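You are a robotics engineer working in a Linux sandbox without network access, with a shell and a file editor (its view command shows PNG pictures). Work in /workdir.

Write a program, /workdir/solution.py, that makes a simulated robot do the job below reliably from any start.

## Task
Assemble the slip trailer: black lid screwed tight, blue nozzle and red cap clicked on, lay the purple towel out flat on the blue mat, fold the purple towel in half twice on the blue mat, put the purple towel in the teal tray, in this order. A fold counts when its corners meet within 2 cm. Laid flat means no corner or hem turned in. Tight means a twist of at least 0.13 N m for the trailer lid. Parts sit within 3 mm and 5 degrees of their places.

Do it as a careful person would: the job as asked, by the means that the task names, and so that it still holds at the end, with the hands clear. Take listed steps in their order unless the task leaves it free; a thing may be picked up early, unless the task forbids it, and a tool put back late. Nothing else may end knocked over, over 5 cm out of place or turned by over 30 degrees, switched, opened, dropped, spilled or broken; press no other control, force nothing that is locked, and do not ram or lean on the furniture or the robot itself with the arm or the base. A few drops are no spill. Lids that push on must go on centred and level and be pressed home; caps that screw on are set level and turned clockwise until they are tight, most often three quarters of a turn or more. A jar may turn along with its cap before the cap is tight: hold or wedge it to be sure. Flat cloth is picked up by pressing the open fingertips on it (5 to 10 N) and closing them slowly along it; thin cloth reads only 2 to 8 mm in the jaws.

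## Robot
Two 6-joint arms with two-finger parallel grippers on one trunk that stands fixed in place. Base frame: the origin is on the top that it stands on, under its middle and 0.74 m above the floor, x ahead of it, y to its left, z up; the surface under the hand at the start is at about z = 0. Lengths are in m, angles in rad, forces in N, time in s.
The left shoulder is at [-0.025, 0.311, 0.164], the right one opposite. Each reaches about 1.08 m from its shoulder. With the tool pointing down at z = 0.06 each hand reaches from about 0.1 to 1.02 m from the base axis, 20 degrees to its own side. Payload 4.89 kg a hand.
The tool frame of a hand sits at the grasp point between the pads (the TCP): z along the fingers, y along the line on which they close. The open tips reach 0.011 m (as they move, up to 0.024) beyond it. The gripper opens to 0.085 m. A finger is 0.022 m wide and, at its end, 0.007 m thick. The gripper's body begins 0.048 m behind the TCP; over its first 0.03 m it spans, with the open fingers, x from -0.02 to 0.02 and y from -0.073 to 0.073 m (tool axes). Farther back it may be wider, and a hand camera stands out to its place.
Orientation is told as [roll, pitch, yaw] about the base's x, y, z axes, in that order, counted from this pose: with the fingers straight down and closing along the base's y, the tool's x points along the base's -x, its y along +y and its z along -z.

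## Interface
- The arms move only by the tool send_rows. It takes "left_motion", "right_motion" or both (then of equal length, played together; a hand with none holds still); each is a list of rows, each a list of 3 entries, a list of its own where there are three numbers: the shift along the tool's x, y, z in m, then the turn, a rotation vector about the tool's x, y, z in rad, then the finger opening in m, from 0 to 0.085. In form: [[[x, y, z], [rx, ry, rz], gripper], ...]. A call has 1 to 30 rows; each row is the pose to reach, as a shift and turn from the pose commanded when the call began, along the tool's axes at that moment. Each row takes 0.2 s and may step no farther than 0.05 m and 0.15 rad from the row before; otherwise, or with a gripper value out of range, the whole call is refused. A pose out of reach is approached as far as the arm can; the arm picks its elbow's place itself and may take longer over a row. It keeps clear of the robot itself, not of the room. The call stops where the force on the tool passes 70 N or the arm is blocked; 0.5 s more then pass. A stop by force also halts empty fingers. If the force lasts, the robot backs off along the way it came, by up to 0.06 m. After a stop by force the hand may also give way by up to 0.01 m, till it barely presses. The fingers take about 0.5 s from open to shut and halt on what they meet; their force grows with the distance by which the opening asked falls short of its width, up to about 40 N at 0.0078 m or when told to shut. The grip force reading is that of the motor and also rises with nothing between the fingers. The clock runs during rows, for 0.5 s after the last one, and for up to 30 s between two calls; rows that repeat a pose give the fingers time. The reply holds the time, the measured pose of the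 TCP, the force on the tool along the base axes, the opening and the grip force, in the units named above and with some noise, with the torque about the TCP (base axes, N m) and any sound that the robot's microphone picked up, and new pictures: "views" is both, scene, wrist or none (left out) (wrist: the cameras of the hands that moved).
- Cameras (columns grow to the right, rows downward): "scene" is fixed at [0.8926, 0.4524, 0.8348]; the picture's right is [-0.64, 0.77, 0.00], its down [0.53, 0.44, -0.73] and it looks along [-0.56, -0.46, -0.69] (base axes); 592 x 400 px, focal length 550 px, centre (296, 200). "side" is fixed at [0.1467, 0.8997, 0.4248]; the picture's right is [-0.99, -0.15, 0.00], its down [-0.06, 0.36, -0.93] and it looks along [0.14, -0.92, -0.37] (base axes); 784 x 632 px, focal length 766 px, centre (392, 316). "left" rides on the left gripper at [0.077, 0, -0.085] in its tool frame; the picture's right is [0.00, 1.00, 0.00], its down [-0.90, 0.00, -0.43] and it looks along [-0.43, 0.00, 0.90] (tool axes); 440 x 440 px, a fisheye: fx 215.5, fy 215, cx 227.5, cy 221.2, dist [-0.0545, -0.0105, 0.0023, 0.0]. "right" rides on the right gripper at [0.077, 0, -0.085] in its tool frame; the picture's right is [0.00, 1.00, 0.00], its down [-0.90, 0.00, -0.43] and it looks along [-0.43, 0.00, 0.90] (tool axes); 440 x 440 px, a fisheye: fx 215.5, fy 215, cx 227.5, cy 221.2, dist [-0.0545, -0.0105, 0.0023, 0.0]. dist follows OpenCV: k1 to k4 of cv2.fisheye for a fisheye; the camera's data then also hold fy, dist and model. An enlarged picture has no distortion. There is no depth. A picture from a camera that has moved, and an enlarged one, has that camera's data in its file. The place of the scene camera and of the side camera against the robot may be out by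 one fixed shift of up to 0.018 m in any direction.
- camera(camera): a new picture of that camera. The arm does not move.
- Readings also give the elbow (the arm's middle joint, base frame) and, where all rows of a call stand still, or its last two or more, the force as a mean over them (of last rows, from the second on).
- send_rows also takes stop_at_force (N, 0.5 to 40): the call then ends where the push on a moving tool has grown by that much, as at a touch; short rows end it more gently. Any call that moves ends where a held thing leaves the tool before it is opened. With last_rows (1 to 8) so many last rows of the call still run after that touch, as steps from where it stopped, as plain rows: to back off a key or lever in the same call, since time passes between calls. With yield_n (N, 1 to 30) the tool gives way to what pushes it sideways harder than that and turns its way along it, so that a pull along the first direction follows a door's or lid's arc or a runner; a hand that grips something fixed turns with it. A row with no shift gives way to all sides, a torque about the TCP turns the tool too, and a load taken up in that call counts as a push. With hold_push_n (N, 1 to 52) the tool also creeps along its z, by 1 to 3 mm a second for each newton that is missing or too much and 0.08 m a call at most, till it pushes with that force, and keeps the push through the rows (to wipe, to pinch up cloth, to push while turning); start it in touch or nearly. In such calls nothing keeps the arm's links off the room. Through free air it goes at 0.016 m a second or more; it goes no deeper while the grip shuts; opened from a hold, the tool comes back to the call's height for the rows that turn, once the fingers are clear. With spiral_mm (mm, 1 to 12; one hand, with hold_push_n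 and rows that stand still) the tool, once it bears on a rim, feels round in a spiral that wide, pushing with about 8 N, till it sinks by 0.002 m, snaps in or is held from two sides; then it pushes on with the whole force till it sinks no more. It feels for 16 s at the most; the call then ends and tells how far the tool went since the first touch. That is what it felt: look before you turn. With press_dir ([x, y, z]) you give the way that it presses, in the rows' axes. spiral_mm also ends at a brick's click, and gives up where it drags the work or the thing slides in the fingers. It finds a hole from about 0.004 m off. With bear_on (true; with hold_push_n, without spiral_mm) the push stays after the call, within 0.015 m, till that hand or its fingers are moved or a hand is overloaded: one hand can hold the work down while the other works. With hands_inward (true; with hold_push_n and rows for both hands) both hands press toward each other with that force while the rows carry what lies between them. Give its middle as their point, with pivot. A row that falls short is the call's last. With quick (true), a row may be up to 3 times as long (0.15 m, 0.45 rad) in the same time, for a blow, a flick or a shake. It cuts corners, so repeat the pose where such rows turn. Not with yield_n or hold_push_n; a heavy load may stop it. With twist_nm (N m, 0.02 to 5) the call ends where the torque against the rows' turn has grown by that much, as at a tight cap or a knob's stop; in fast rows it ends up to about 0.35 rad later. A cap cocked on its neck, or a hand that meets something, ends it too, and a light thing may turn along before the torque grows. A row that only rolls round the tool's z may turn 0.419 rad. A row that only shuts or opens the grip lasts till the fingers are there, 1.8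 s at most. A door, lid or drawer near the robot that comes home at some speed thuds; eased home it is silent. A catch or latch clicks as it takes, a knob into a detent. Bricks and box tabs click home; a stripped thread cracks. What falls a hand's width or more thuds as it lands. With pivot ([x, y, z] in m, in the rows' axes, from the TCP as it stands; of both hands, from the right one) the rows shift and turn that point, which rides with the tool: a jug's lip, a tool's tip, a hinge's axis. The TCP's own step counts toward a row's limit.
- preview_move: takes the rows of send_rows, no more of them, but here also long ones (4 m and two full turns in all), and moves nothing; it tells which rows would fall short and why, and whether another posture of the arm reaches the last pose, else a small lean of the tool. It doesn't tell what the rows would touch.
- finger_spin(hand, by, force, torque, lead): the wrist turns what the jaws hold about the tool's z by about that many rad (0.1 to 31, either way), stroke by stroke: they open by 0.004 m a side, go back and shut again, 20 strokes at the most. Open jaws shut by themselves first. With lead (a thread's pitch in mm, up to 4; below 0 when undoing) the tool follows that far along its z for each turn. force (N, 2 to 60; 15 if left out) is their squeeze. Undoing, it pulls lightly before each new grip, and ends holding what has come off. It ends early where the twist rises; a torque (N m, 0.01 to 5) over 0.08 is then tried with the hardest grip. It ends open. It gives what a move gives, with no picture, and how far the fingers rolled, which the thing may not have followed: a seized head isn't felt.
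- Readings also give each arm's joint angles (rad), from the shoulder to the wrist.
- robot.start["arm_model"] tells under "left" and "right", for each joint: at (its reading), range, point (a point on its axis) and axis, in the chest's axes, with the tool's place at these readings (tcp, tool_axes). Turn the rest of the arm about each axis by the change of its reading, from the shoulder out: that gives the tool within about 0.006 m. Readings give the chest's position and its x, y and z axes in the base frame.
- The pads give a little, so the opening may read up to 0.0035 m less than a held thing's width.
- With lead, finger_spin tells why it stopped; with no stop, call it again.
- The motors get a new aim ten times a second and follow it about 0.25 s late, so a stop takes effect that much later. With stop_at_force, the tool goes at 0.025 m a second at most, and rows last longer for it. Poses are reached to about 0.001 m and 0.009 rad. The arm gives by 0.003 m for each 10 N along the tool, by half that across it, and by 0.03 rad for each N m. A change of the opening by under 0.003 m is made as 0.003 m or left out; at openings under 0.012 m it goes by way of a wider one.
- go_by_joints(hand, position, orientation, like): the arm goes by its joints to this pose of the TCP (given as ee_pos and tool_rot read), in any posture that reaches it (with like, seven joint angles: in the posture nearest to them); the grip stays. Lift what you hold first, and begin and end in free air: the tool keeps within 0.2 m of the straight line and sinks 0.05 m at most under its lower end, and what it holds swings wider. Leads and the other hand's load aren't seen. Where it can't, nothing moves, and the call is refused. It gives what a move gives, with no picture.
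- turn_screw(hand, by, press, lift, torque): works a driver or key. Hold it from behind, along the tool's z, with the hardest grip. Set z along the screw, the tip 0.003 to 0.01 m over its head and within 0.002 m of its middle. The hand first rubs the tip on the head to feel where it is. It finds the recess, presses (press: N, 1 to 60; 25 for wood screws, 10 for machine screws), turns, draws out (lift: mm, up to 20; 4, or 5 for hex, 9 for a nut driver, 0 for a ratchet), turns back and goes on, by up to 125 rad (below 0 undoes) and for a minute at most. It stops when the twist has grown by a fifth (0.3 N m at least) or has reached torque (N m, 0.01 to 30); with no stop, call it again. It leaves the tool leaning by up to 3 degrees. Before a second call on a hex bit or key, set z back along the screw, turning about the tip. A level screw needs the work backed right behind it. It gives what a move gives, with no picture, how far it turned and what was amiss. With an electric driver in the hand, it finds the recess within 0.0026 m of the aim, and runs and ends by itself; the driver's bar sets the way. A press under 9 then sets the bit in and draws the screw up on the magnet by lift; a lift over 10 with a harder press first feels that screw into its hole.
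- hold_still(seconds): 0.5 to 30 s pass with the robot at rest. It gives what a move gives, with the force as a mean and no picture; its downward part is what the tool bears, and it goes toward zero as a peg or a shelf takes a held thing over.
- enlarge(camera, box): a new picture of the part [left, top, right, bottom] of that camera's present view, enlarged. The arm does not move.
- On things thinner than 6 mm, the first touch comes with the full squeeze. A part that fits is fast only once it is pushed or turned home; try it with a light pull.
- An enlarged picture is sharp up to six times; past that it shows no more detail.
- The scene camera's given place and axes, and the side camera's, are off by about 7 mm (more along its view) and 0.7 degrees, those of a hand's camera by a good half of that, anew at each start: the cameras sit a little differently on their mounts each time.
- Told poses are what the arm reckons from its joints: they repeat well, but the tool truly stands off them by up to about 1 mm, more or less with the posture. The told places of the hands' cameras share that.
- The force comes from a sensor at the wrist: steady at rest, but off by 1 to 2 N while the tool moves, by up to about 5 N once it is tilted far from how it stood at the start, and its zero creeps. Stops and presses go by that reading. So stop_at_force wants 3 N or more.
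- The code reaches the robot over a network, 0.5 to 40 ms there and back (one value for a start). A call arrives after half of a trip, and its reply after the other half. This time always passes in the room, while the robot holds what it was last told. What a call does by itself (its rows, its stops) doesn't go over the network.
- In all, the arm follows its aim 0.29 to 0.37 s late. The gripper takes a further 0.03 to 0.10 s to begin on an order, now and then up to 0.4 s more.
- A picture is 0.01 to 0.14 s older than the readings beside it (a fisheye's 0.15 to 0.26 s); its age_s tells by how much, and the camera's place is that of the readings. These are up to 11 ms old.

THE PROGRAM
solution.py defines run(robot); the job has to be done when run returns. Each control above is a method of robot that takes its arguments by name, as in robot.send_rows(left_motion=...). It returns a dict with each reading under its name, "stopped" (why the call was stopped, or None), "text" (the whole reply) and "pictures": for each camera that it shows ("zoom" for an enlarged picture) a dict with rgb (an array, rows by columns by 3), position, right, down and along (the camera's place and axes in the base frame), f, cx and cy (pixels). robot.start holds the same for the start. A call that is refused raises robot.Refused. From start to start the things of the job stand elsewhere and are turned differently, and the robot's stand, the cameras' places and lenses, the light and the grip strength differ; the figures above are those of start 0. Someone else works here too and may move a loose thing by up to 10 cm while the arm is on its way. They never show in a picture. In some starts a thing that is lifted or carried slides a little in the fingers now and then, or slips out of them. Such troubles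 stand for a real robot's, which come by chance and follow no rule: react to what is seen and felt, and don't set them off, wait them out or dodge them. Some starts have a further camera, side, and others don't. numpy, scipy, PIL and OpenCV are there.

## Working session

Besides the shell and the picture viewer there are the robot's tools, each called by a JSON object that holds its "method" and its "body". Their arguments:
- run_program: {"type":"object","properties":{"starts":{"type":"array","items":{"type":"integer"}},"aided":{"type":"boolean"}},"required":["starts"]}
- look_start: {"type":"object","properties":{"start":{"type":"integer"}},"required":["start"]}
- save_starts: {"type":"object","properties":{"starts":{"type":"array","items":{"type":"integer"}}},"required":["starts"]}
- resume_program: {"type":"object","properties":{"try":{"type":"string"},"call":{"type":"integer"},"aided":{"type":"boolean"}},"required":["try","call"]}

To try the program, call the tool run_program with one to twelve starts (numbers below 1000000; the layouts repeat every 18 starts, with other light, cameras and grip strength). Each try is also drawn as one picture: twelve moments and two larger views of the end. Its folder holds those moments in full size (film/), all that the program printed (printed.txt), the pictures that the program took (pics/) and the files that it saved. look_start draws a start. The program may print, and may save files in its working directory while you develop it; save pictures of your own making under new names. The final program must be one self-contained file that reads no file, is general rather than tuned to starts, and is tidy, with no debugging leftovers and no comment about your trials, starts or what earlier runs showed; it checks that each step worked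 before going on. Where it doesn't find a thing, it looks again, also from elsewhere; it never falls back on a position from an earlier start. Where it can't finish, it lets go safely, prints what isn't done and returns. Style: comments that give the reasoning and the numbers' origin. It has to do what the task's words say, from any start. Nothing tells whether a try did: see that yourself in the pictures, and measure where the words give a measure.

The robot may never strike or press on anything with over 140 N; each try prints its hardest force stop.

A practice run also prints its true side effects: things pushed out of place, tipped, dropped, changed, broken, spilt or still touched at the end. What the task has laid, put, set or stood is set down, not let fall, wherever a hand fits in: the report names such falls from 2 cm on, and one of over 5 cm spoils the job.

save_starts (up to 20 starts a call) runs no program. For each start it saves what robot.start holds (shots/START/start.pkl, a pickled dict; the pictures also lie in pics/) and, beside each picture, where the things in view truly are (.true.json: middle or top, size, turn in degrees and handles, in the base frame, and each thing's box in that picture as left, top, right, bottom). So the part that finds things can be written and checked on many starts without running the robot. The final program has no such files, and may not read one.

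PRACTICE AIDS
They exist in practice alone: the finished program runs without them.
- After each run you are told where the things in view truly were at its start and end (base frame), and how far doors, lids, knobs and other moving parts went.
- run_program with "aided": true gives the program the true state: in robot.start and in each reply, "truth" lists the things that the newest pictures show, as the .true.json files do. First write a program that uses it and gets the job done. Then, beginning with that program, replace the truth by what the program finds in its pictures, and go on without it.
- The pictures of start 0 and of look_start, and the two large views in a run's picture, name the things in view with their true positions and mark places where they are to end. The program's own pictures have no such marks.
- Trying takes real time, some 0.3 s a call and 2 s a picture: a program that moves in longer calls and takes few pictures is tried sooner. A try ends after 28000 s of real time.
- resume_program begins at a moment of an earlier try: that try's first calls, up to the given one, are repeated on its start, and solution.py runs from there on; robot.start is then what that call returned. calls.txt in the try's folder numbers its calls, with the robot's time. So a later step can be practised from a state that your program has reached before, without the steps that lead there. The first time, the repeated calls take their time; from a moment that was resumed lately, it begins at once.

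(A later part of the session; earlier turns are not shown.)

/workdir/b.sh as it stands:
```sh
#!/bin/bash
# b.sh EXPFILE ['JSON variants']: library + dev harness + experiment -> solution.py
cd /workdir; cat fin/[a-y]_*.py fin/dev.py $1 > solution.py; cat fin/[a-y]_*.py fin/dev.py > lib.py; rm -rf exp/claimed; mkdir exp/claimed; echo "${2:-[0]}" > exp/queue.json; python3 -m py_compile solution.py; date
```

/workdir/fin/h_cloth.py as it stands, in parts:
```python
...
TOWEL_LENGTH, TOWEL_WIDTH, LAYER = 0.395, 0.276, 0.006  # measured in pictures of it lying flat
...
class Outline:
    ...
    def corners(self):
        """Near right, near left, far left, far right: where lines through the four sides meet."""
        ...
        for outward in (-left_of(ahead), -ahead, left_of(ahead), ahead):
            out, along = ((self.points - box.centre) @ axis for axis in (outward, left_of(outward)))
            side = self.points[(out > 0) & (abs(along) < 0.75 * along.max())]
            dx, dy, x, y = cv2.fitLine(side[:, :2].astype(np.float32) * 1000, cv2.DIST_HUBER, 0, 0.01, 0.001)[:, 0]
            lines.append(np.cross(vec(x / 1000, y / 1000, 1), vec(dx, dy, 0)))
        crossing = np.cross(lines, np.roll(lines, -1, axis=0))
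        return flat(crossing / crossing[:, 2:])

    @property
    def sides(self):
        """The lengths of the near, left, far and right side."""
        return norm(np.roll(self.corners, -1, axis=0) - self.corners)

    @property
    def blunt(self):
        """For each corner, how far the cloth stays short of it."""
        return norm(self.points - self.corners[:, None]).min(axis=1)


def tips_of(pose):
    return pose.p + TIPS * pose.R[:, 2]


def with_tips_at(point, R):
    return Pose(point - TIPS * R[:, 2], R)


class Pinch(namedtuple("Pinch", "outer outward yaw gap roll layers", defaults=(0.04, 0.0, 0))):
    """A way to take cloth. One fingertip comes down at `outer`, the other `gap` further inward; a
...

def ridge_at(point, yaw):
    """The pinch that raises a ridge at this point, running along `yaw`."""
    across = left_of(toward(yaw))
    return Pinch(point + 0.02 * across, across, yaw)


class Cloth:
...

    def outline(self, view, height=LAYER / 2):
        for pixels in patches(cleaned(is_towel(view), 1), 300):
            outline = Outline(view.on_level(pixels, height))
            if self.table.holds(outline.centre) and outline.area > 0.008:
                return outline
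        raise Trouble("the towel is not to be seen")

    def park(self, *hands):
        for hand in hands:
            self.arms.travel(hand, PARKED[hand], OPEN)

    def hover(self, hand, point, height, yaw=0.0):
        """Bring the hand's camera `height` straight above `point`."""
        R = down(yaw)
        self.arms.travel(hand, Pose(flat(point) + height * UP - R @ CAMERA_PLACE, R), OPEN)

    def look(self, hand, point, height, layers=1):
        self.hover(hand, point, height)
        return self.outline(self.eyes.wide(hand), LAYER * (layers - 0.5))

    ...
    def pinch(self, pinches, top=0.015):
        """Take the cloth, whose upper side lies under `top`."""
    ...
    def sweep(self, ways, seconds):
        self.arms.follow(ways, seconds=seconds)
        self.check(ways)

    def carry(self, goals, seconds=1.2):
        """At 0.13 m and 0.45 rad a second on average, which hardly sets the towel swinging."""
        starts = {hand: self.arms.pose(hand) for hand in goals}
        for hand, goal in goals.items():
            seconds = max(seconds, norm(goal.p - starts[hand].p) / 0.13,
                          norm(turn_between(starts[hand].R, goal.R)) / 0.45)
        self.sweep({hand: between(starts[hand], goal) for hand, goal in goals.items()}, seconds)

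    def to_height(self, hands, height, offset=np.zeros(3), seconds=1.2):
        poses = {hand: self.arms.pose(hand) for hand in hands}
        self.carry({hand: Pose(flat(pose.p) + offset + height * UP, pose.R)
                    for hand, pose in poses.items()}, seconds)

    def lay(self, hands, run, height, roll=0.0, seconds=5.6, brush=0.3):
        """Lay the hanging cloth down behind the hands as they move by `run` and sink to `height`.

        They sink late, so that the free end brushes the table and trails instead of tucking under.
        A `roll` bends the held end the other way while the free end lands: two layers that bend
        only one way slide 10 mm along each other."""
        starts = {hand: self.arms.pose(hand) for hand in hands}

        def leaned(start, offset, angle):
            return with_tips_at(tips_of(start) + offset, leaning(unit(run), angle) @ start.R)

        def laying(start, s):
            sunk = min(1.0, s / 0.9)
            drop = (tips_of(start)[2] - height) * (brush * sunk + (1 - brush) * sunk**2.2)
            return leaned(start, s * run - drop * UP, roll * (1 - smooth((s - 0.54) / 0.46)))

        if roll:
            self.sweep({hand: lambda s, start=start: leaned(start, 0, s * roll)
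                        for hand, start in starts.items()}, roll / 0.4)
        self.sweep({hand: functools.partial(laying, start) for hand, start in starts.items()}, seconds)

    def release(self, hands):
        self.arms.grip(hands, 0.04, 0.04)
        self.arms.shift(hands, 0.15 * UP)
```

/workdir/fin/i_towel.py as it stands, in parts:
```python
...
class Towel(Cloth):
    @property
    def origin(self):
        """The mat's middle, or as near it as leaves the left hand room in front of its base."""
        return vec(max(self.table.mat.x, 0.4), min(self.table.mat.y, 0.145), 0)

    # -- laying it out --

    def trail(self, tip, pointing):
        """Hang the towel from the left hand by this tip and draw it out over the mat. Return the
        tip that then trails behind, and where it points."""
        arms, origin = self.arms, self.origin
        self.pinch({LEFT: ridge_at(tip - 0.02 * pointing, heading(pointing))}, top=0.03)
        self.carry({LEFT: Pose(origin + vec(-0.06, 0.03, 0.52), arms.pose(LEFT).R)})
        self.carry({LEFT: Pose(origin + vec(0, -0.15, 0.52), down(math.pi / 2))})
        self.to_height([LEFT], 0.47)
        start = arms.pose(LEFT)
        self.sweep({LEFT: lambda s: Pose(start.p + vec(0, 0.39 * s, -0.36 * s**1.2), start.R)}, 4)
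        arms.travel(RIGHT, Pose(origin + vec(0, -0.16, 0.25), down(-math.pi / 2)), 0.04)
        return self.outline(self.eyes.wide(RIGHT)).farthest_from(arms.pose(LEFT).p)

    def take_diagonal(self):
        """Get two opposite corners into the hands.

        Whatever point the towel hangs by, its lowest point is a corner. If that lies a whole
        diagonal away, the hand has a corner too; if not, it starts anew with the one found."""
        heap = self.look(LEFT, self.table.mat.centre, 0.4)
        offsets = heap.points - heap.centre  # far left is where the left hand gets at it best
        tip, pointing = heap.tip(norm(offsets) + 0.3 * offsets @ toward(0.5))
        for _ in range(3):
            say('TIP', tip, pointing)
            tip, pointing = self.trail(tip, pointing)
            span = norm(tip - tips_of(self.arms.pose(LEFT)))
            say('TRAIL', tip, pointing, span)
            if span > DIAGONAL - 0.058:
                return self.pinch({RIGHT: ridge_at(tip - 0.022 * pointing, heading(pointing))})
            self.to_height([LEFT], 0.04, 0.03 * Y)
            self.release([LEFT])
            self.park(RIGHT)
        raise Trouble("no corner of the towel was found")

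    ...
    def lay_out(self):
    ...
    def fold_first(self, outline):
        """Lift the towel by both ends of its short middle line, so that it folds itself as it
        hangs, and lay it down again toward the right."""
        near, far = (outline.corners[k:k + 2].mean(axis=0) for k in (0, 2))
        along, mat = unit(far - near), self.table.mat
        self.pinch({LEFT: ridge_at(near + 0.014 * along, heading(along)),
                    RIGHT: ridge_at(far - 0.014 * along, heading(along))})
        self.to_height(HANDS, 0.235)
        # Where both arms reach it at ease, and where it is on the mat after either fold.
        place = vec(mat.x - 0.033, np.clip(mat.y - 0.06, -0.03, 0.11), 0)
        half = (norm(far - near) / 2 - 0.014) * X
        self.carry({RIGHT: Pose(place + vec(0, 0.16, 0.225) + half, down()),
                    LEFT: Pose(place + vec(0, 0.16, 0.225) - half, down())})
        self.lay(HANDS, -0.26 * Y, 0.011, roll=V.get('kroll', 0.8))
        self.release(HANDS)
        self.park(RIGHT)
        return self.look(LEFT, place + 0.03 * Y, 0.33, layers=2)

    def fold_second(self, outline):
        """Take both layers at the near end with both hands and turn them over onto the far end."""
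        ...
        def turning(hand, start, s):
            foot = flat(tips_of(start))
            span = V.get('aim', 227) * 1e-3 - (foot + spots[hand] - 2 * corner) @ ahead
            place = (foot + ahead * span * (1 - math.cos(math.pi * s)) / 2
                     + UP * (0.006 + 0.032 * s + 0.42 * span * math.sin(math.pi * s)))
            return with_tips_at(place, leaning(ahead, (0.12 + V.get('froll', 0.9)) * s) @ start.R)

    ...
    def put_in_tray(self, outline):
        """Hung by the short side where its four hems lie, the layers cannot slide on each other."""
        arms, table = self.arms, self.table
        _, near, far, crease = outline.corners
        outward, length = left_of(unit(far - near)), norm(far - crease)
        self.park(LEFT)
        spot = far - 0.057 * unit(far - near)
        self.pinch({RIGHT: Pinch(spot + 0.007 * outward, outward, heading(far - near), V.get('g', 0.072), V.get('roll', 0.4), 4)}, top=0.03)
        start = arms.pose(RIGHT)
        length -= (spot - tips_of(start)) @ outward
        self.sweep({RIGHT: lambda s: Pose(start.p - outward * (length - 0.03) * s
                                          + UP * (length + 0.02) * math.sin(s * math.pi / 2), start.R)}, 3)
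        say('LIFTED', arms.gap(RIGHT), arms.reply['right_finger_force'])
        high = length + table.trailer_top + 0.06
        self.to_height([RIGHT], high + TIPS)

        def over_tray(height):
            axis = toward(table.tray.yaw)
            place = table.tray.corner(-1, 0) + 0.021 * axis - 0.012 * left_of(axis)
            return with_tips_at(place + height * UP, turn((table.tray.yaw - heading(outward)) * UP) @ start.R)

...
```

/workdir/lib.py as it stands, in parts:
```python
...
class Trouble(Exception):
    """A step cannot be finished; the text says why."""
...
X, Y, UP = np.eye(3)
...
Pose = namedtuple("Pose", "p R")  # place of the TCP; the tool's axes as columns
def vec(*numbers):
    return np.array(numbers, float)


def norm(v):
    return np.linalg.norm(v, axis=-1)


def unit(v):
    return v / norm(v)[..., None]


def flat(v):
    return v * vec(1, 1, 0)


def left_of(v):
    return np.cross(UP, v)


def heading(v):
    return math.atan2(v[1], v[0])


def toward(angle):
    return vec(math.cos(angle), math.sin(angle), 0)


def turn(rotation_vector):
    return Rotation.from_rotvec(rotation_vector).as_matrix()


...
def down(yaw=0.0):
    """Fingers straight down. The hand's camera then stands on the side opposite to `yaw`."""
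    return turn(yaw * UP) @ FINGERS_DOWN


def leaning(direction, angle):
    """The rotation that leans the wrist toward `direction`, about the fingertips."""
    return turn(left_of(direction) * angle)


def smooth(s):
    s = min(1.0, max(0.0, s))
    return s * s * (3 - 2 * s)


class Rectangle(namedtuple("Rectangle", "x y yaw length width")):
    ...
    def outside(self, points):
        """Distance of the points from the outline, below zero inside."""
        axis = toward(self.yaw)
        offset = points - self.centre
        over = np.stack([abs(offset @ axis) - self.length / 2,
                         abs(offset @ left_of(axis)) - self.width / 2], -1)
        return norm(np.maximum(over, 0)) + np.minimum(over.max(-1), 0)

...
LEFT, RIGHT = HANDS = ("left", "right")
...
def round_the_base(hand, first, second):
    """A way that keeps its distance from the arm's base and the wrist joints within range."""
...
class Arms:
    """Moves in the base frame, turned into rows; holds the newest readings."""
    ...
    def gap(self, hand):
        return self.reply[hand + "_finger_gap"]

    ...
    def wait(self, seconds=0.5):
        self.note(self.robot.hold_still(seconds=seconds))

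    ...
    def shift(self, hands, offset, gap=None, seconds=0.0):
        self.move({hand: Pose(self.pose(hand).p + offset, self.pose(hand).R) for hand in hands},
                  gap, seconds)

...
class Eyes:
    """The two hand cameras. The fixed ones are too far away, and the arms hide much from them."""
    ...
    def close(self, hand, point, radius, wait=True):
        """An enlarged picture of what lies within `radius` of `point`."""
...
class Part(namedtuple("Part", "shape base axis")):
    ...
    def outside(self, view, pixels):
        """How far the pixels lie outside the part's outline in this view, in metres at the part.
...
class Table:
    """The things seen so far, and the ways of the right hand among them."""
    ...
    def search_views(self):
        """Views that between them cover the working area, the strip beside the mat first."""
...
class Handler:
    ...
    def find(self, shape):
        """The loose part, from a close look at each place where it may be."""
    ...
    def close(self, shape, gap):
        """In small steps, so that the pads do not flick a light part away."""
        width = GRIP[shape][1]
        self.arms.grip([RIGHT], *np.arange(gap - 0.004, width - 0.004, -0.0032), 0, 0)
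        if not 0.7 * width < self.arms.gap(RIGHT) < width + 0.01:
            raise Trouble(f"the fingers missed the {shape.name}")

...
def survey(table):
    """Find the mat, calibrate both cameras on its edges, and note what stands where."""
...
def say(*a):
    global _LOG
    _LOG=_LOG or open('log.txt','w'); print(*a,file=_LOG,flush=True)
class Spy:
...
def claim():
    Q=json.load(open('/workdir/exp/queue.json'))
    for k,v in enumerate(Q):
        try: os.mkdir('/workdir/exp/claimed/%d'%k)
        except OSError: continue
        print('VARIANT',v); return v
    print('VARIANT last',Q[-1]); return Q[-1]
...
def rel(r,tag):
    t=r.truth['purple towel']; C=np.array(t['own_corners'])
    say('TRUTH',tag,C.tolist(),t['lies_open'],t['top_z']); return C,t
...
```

```bash
cd /workdir && cp -r fin fin_ctx8 && python3 - <<'E'
import re
p='fin/h_cloth.py'; s=open(p).read()
old=s[s.index('    def lay(self, hands'):s.index('    def release(')]
new='''    def lay(self, hands, run, height, rolls=None, seconds=5.6, brush=0.3):
        """Lay the hanging cloth down behind the hands as they move by `run` and sink to `height`.

        They sink late, so that the free end brushes the table and trails instead of tucking under.
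        `rolls` bend the held end the other way while the free end lands: two layers that bend
        only one way slide 10 mm along each other."""
        starts = {hand: self.arms.pose(hand) for hand in hands}

        def leaned(hand, offset, share):
            R = leaning(unit(run), share * rolls[hand]) if rolls else np.eye(3)
            return with_tips_at(tips_of(starts[hand]) + offset, R @ starts[hand].R)

        def laying(hand, s):
            sunk = min(1.0, s / 0.9)
            drop = (tips_of(starts[hand])[2] - height) * (brush * sunk + (1 - brush) * sunk**2.2)
            return leaned(hand, s * run - drop * UP, 1 - smooth((s - 0.54) / 0.46))

        if rolls:
            self.sweep({hand: functools.partial(leaned, hand, 0) for hand in hands}, max(rolls.values()) / 0.4)
            say('GAPS', [self.arms.gap(hand) for hand in hands])
        self.sweep({hand: functools.partial(laying, hand) for hand in hands}, seconds)

'''
s=s.replace(old,new)
s=s.replace('''        self.arms.shift(hands, 0.15 * UP)
''','''        self.arms.shift(hands, 0.15 * UP)

    def let_go(self):
        """After a mishap: put down what the hands still hold, and take them clear."""
        arms, mat = self.arms, self.table.mat
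        arms.wait()
        holding = [hand for hand in HANDS if 0.002 < arms.gap(hand) < 0.02]
        self.park(*(hand for hand in HANDS if hand not in holding))
        for hand in holding:
            with contextlib.suppress(Trouble):
                pose = arms.pose(hand)
                upright = down(heading(-pose.R[:, 0]))
                if mat.outside(pose.p) > 0 and pose.p[2] > 0.2:
                    self.carry({hand: Pose(self.origin + vec(0, -0.1, pose.p[2]), upright)})
                self.carry({hand: Pose(flat(arms.pose(hand).p) + 0.05 * UP, upright)})
            self.release([hand])
            self.park(hand)
''')
s=s.replace('''    def outline(self, view, height=LAYER / 2):''','''    @property
    def origin(self):
        """The mat's middle, or as near it as leaves the left hand room in front of its base."""
        return vec(max(self.table.mat.x, 0.4), min(self.table.mat.y, 0.145), 0)

    def outline(self, view, height=LAYER / 2):''')
s=s.replace('''def ridge_at(point, yaw):
    """The pinch that raises a ridge at this point, running along `yaw`."""
    across = left_of(toward(yaw))
    return Pinch(point + 0.02 * across, across, yaw)''','''def ridge_at(point, yaw, gap=0.04):
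    """The pinch that raises a ridge at this point, running along `yaw`."""
    across = left_of(toward(yaw))
    return Pinch(point + gap / 2 * across, across, yaw, gap)''')
open(p,'w').write(s)

p='fin/i_towel.py'; s=open(p).read()
s=s.replace(s[s.index('    @property\n    def origin'):s.index('    # -- laying it out --')],'')
s=s.replace('''    def trail(self, tip, pointing):''','''    def find(self):
        """The towel's outline: on the mat, or else wherever a search turns it up."""
        with contextlib.suppress(Trouble):
            return self.look(LEFT, self.table.mat.centre, 0.4)
        self.park(LEFT)
        for view in self.table.search_views():
            with contextlib.suppress(Trouble):
                return self.outline(view)
        raise Trouble("the towel is nowhere to be seen")

    def fetch(self, point):
        """Bring the towel back to the mat. Hanging by its middle it clears the trailer."""
        arms = self.arms
        self.park(LEFT)
        heap = self.look(RIGHT, point, 0.3, layers=3)
        self.pinch({RIGHT: ridge_at(heap.centre, 0.0)}, top=0.05)
        self.to_height([RIGHT], 0.53)
        self.sweep({RIGHT: round_the_base(RIGHT, arms.pose(RIGHT), Pose(self.origin + vec(-0.03, -0.12, 0.53), down()))}, 5)
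        self.to_height([RIGHT], 0.3)
        self.lay([RIGHT], vec(0.03, 0.22, 0), 0.03, seconds=3, brush=0.7)
        self.release([RIGHT])
        self.park(RIGHT)

    def trail(self, tip, pointing):''')
s=s.replace('''        heap = self.look(LEFT, self.table.mat.centre, 0.4)
        offsets = heap.points - heap.centre  # far left is where the left hand gets at it best
        tip, pointing = heap.tip(norm(offsets) + 0.3 * offsets @ toward(0.5))
        for _ in range(3):''','''        heap = self.find()
        if self.table.mat.outside(heap.centre) > -0.05:
            self.fetch(heap.centre)
            heap = self.find()
        offsets = heap.points - heap.centre  # far left is where the left hand gets at it best
        tip, pointing = heap.tip(norm(offsets) + 0.3 * offsets @ toward(0.5))
        for _ in range(4):''')
s=s.replace("top=0.03)\n        self.carry({LEFT: Pose(origin + vec(-0.06","top=0.04)\n        self.carry({LEFT: Pose(origin + vec(-0.06")
s=s.replace('''        self.pinch({LEFT: ridge_at(near + 0.014 * along, heading(along)),
                    RIGHT: ridge_at(far - 0.014 * along, heading(along))})''','''        inset, yaw = V.get('inset', 14) * 1e-3, heading(along) + V.get('twist', 0)
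        self.pinch({LEFT: ridge_at(near + inset * along, yaw), RIGHT: ridge_at(far - inset * along, yaw)})''')
s=s.replace("half = (norm(far - near) / 2 - 0.014) * X","half = (norm(far - near) / 2 - inset + V.get('taut', 0) * 5e-4) * X")
s=s.replace("roll=V.get('kroll', 0.8))","{LEFT: V.get('rn', 1.0), RIGHT: V.get('rf', 1.0)})")
s=s.replace("V.get('aim', 227)","V.get('aim', 231)")
s=s.replace('''        spot = far - 0.057 * unit(far - near)
        self.pinch({RIGHT: Pinch(spot + 0.007 * outward, outward, heading(far - near), V''','''        spot = far - V.get('cpos', 57) * 1e-3 * unit(far - near)
        closing = turn(V.get('ctwist', 0) * UP) @ outward
        self.pinch({RIGHT: Pinch(spot + 0.007 * outward, closing, heading(closing) - math.pi / 2, V''')
s=s.replace("turn((table.tray.yaw - heading(outward)) * UP) @ start.R)","turn((table.tray.yaw - heading(closing)) * UP) @ start.R)")
s=s.replace("+ 0.021 * axis - 0.012 * left_of(axis)","+ 0.021 * axis - (0.069 - V.get('cpos', 57) * 1e-3) * left_of(axis)")
open(p,'w').write(s)
E
cat > exp/cyc.py <<'E'
V={}
import random
def corner_views(W,hand,c,ahead,yaw):
    for off in (-0.012*ahead,0.04*ahead+0.03*left_of(ahead)):
        W.hover(hand,c+off,0.25,yaw); W.eyes.close(hand,flat(c)-0.015*(ahead+left_of(ahead))+0.02*UP,0.05)
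def ol(o): return dict(c=o.corners[:,:2].round(4).tolist(),sides=o.sides.round(4).tolist(),blunt=o.blunt.round(4).tolist(),area=round(o.area,4))
def run(robot):
    r=Spy(robot); a=Arms(r); e=Eyes(a); T=Table(a,e); W=Towel(T); plan=claim(); rng=random.Random(os.getpid()*7919+time.time()); out=open('res.txt','w')
    survey(T); say('SURVEY',T.mat,T.tray,{s.name:p.centre for s,p in T.parts.items()},e.mount); T.trailer_top=0.124
    for cycle in range(plan['n']):
        V.clear(); V.update({k:rng.choice(v) for k,v in plan['vary'].items()}); R=dict(cycle=cycle,V=dict(V),n0=r.n,t0=a.reply['time']); say('CYCLE',cycle,V)
        def note(tag,o):
            C,t=rel(r,tag); R[tag]=dict(C=C.tolist(),open=t['lies_open'],top=t['top_z'],n=r.n,t=a.reply['time'],o=ol(o))
        try:
            r.tag='flat'; o=W.lay_out(); note('flat',o)
            r.tag='f1'; o=W.fold_first(o); note('f1',o)
            if plan.get('upto')!='f1':
                r.tag='f2'; o=W.fold_second(o); note('f2',o); r.tag='f2c'; corner_views(W,LEFT,o.corners[2],X,0)
                r.tag='tray'; o=W.put_in_tray(o); note('tray',o); R['yaw']=T.tray.yaw-math.pi/2
                r.tag='trc'; corner_views(W,RIGHT,o.corners[3],toward(T.tray.yaw-math.pi/2),0)
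        except Trouble as t:
            R['err']='%s@%d %s'%(r.tag,r.n,t); say('TROUBLE',t)
            try: W.let_go()
            except Exception: print(traceback.format_exc()[-400:]); break
        except Exception: print(traceback.format_exc()[-400:]); break
        finally: print(json.dumps(R),file=out,flush=True)
E
cat > an_cyc.py <<'E'
import sys,glob,json,re,ast,numpy as np
def rows(*runs):
    out=[]
    for run in runs:
      for d in sorted(glob.glob(f'/workdir/runs/{run}_start*'),key=lambda s:int(s.split('start')[-1])):
        try: Rs=[json.loads(l) for l in open(d+'/res.txt')]
        except OSError: continue
        logs=open(d+'/log.txt').read().split('CYCLE ')[1:]
        for R,L in zip(Rs,logs):
            R['run']=d.split('/')[-1]; R['start']=int(d.split('start')[-1]); R['log']=L; R['trails']=L.count('TRAIL')
            g=re.findall(r'GAPS (\[.*\])',L); R['gaps']=ast.literal_eval(g[0]) if g else None
            g=re.findall(r'LIFTED ([\d.]+)',L); R['lift']=float(g[0]) if g else None
            if 'flat' in R:
                F=np.array(R['flat']['C']); O=np.array(R['flat']['o']['c']); i=[int(np.argmin(np.linalg.norm(F[:,:2]-c,axis=1))) for c in O]; R['idx']=i
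                T=F[i]; al=(T[2:].mean(0)-T[:2].mean(0))[:2]; al/=np.linalg.norm(al); R['skew']=500*((T[1]-T[0])[:2]@al+(T[2]-T[3])[:2]@al)
                D,C,B,A=i
                if 'f1' in R:
                    G=1e3*np.array(R['f1']['C']); R['far']=(G[B]-G[A])[:2]; R['near']=(G[C]-G[D])[:2]; R['s']=(R['far'][0]+R['near'][0])/2
                for tag,yaw in (('f2',0),('tray',R.get('yaw',0))):
                    if tag in R:
                        G=1e3*np.array(R[tag]['C'])[:,:2]; M=np.array([[np.cos(yaw),np.sin(yaw)],[-np.sin(yaw),np.cos(yaw)]])
                        R[tag+'r']=(G[[B,C,D]]-G[A])@M.T; R[tag+'x']=np.linalg.norm(G[:,None]-G[None],axis=-1).max()
            out.append(R)
    return out
f=lambda a:','.join('%d'%round(x) for x in np.ravel(a))
def reg(Rs,y,keys,name):
    Rs=[R for R in Rs if y(R) is not None]
    if len(Rs)<len(keys)+3: return
    get=lambda R,k:R['V'][k] if k in R['V'] else R[k]
    Xm=np.array([[get(R,k) for k in keys] for R in Rs],float); mu=Xm.mean(0); Xm=np.column_stack([np.ones(len(Rs)),Xm-mu]); Y=np.array([y(R) for R in Rs]); w=np.ones(len(Y))
    for _ in range(20):
        b=np.linalg.lstsq(Xm*w[:,None],Y*w,rcond=None)[0]; r=Y-Xm@b; sd=1.48*np.median(abs(r))+.3; w=1/np.sqrt(1+(r/(2*sd))**2)
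    se=sd*np.sqrt(np.diag(np.linalg.pinv(Xm.T@Xm)))
    print(name,'n',len(Y),'mean %.1f sd %.1f |'%(b[0],sd),' '.join('%s %.2f±%.2f'%(k,x,e) for k,x,e in zip(keys,b[1:],se[1:])))
if __name__=='__main__':
    for R in rows(*sys.argv[1:]):
        s='%2d.%d %s t%d'%(R['start'],R['cycle'],','.join(str(v) for v in R['V'].values()),R['trails'])
        if 'flat' in R: s+=' i%s o%.2f k%d'%(''.join(map(str,R['idx'])),R['flat']['open'],R['skew'])
        if 'f1' in R: s+=' |g%s s%d ov%s'%(f(np.array(R['gaps'] or [0])*1e4),round(R['s']),f([R['near'][1],R['far'][1]]))
        for t in('f2','tray'):
            if t in R: s+=' |%s/%s=%.0f'%(f(R[t+'r'][:,0]),f(R[t+'r'][:,1]),R[t+'x'])
        if R['lift']: s+=' L%d'%(R['lift']*1e4)
        print(s.replace('0.','.') if 0 else s,R.get('err',''))
E
./b.sh exp/cyc.py '[{"n":3,"vary":{"inset":[14,24,34],"twist":[-0.15,0,0.15,0.3],"rn":[0.6,1.1],"rf":[0.7,1.1],"cpos":[42,57,72],"ctwist":[-0.15,0,0.15]}}]'
```

```text
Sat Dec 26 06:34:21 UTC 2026
```

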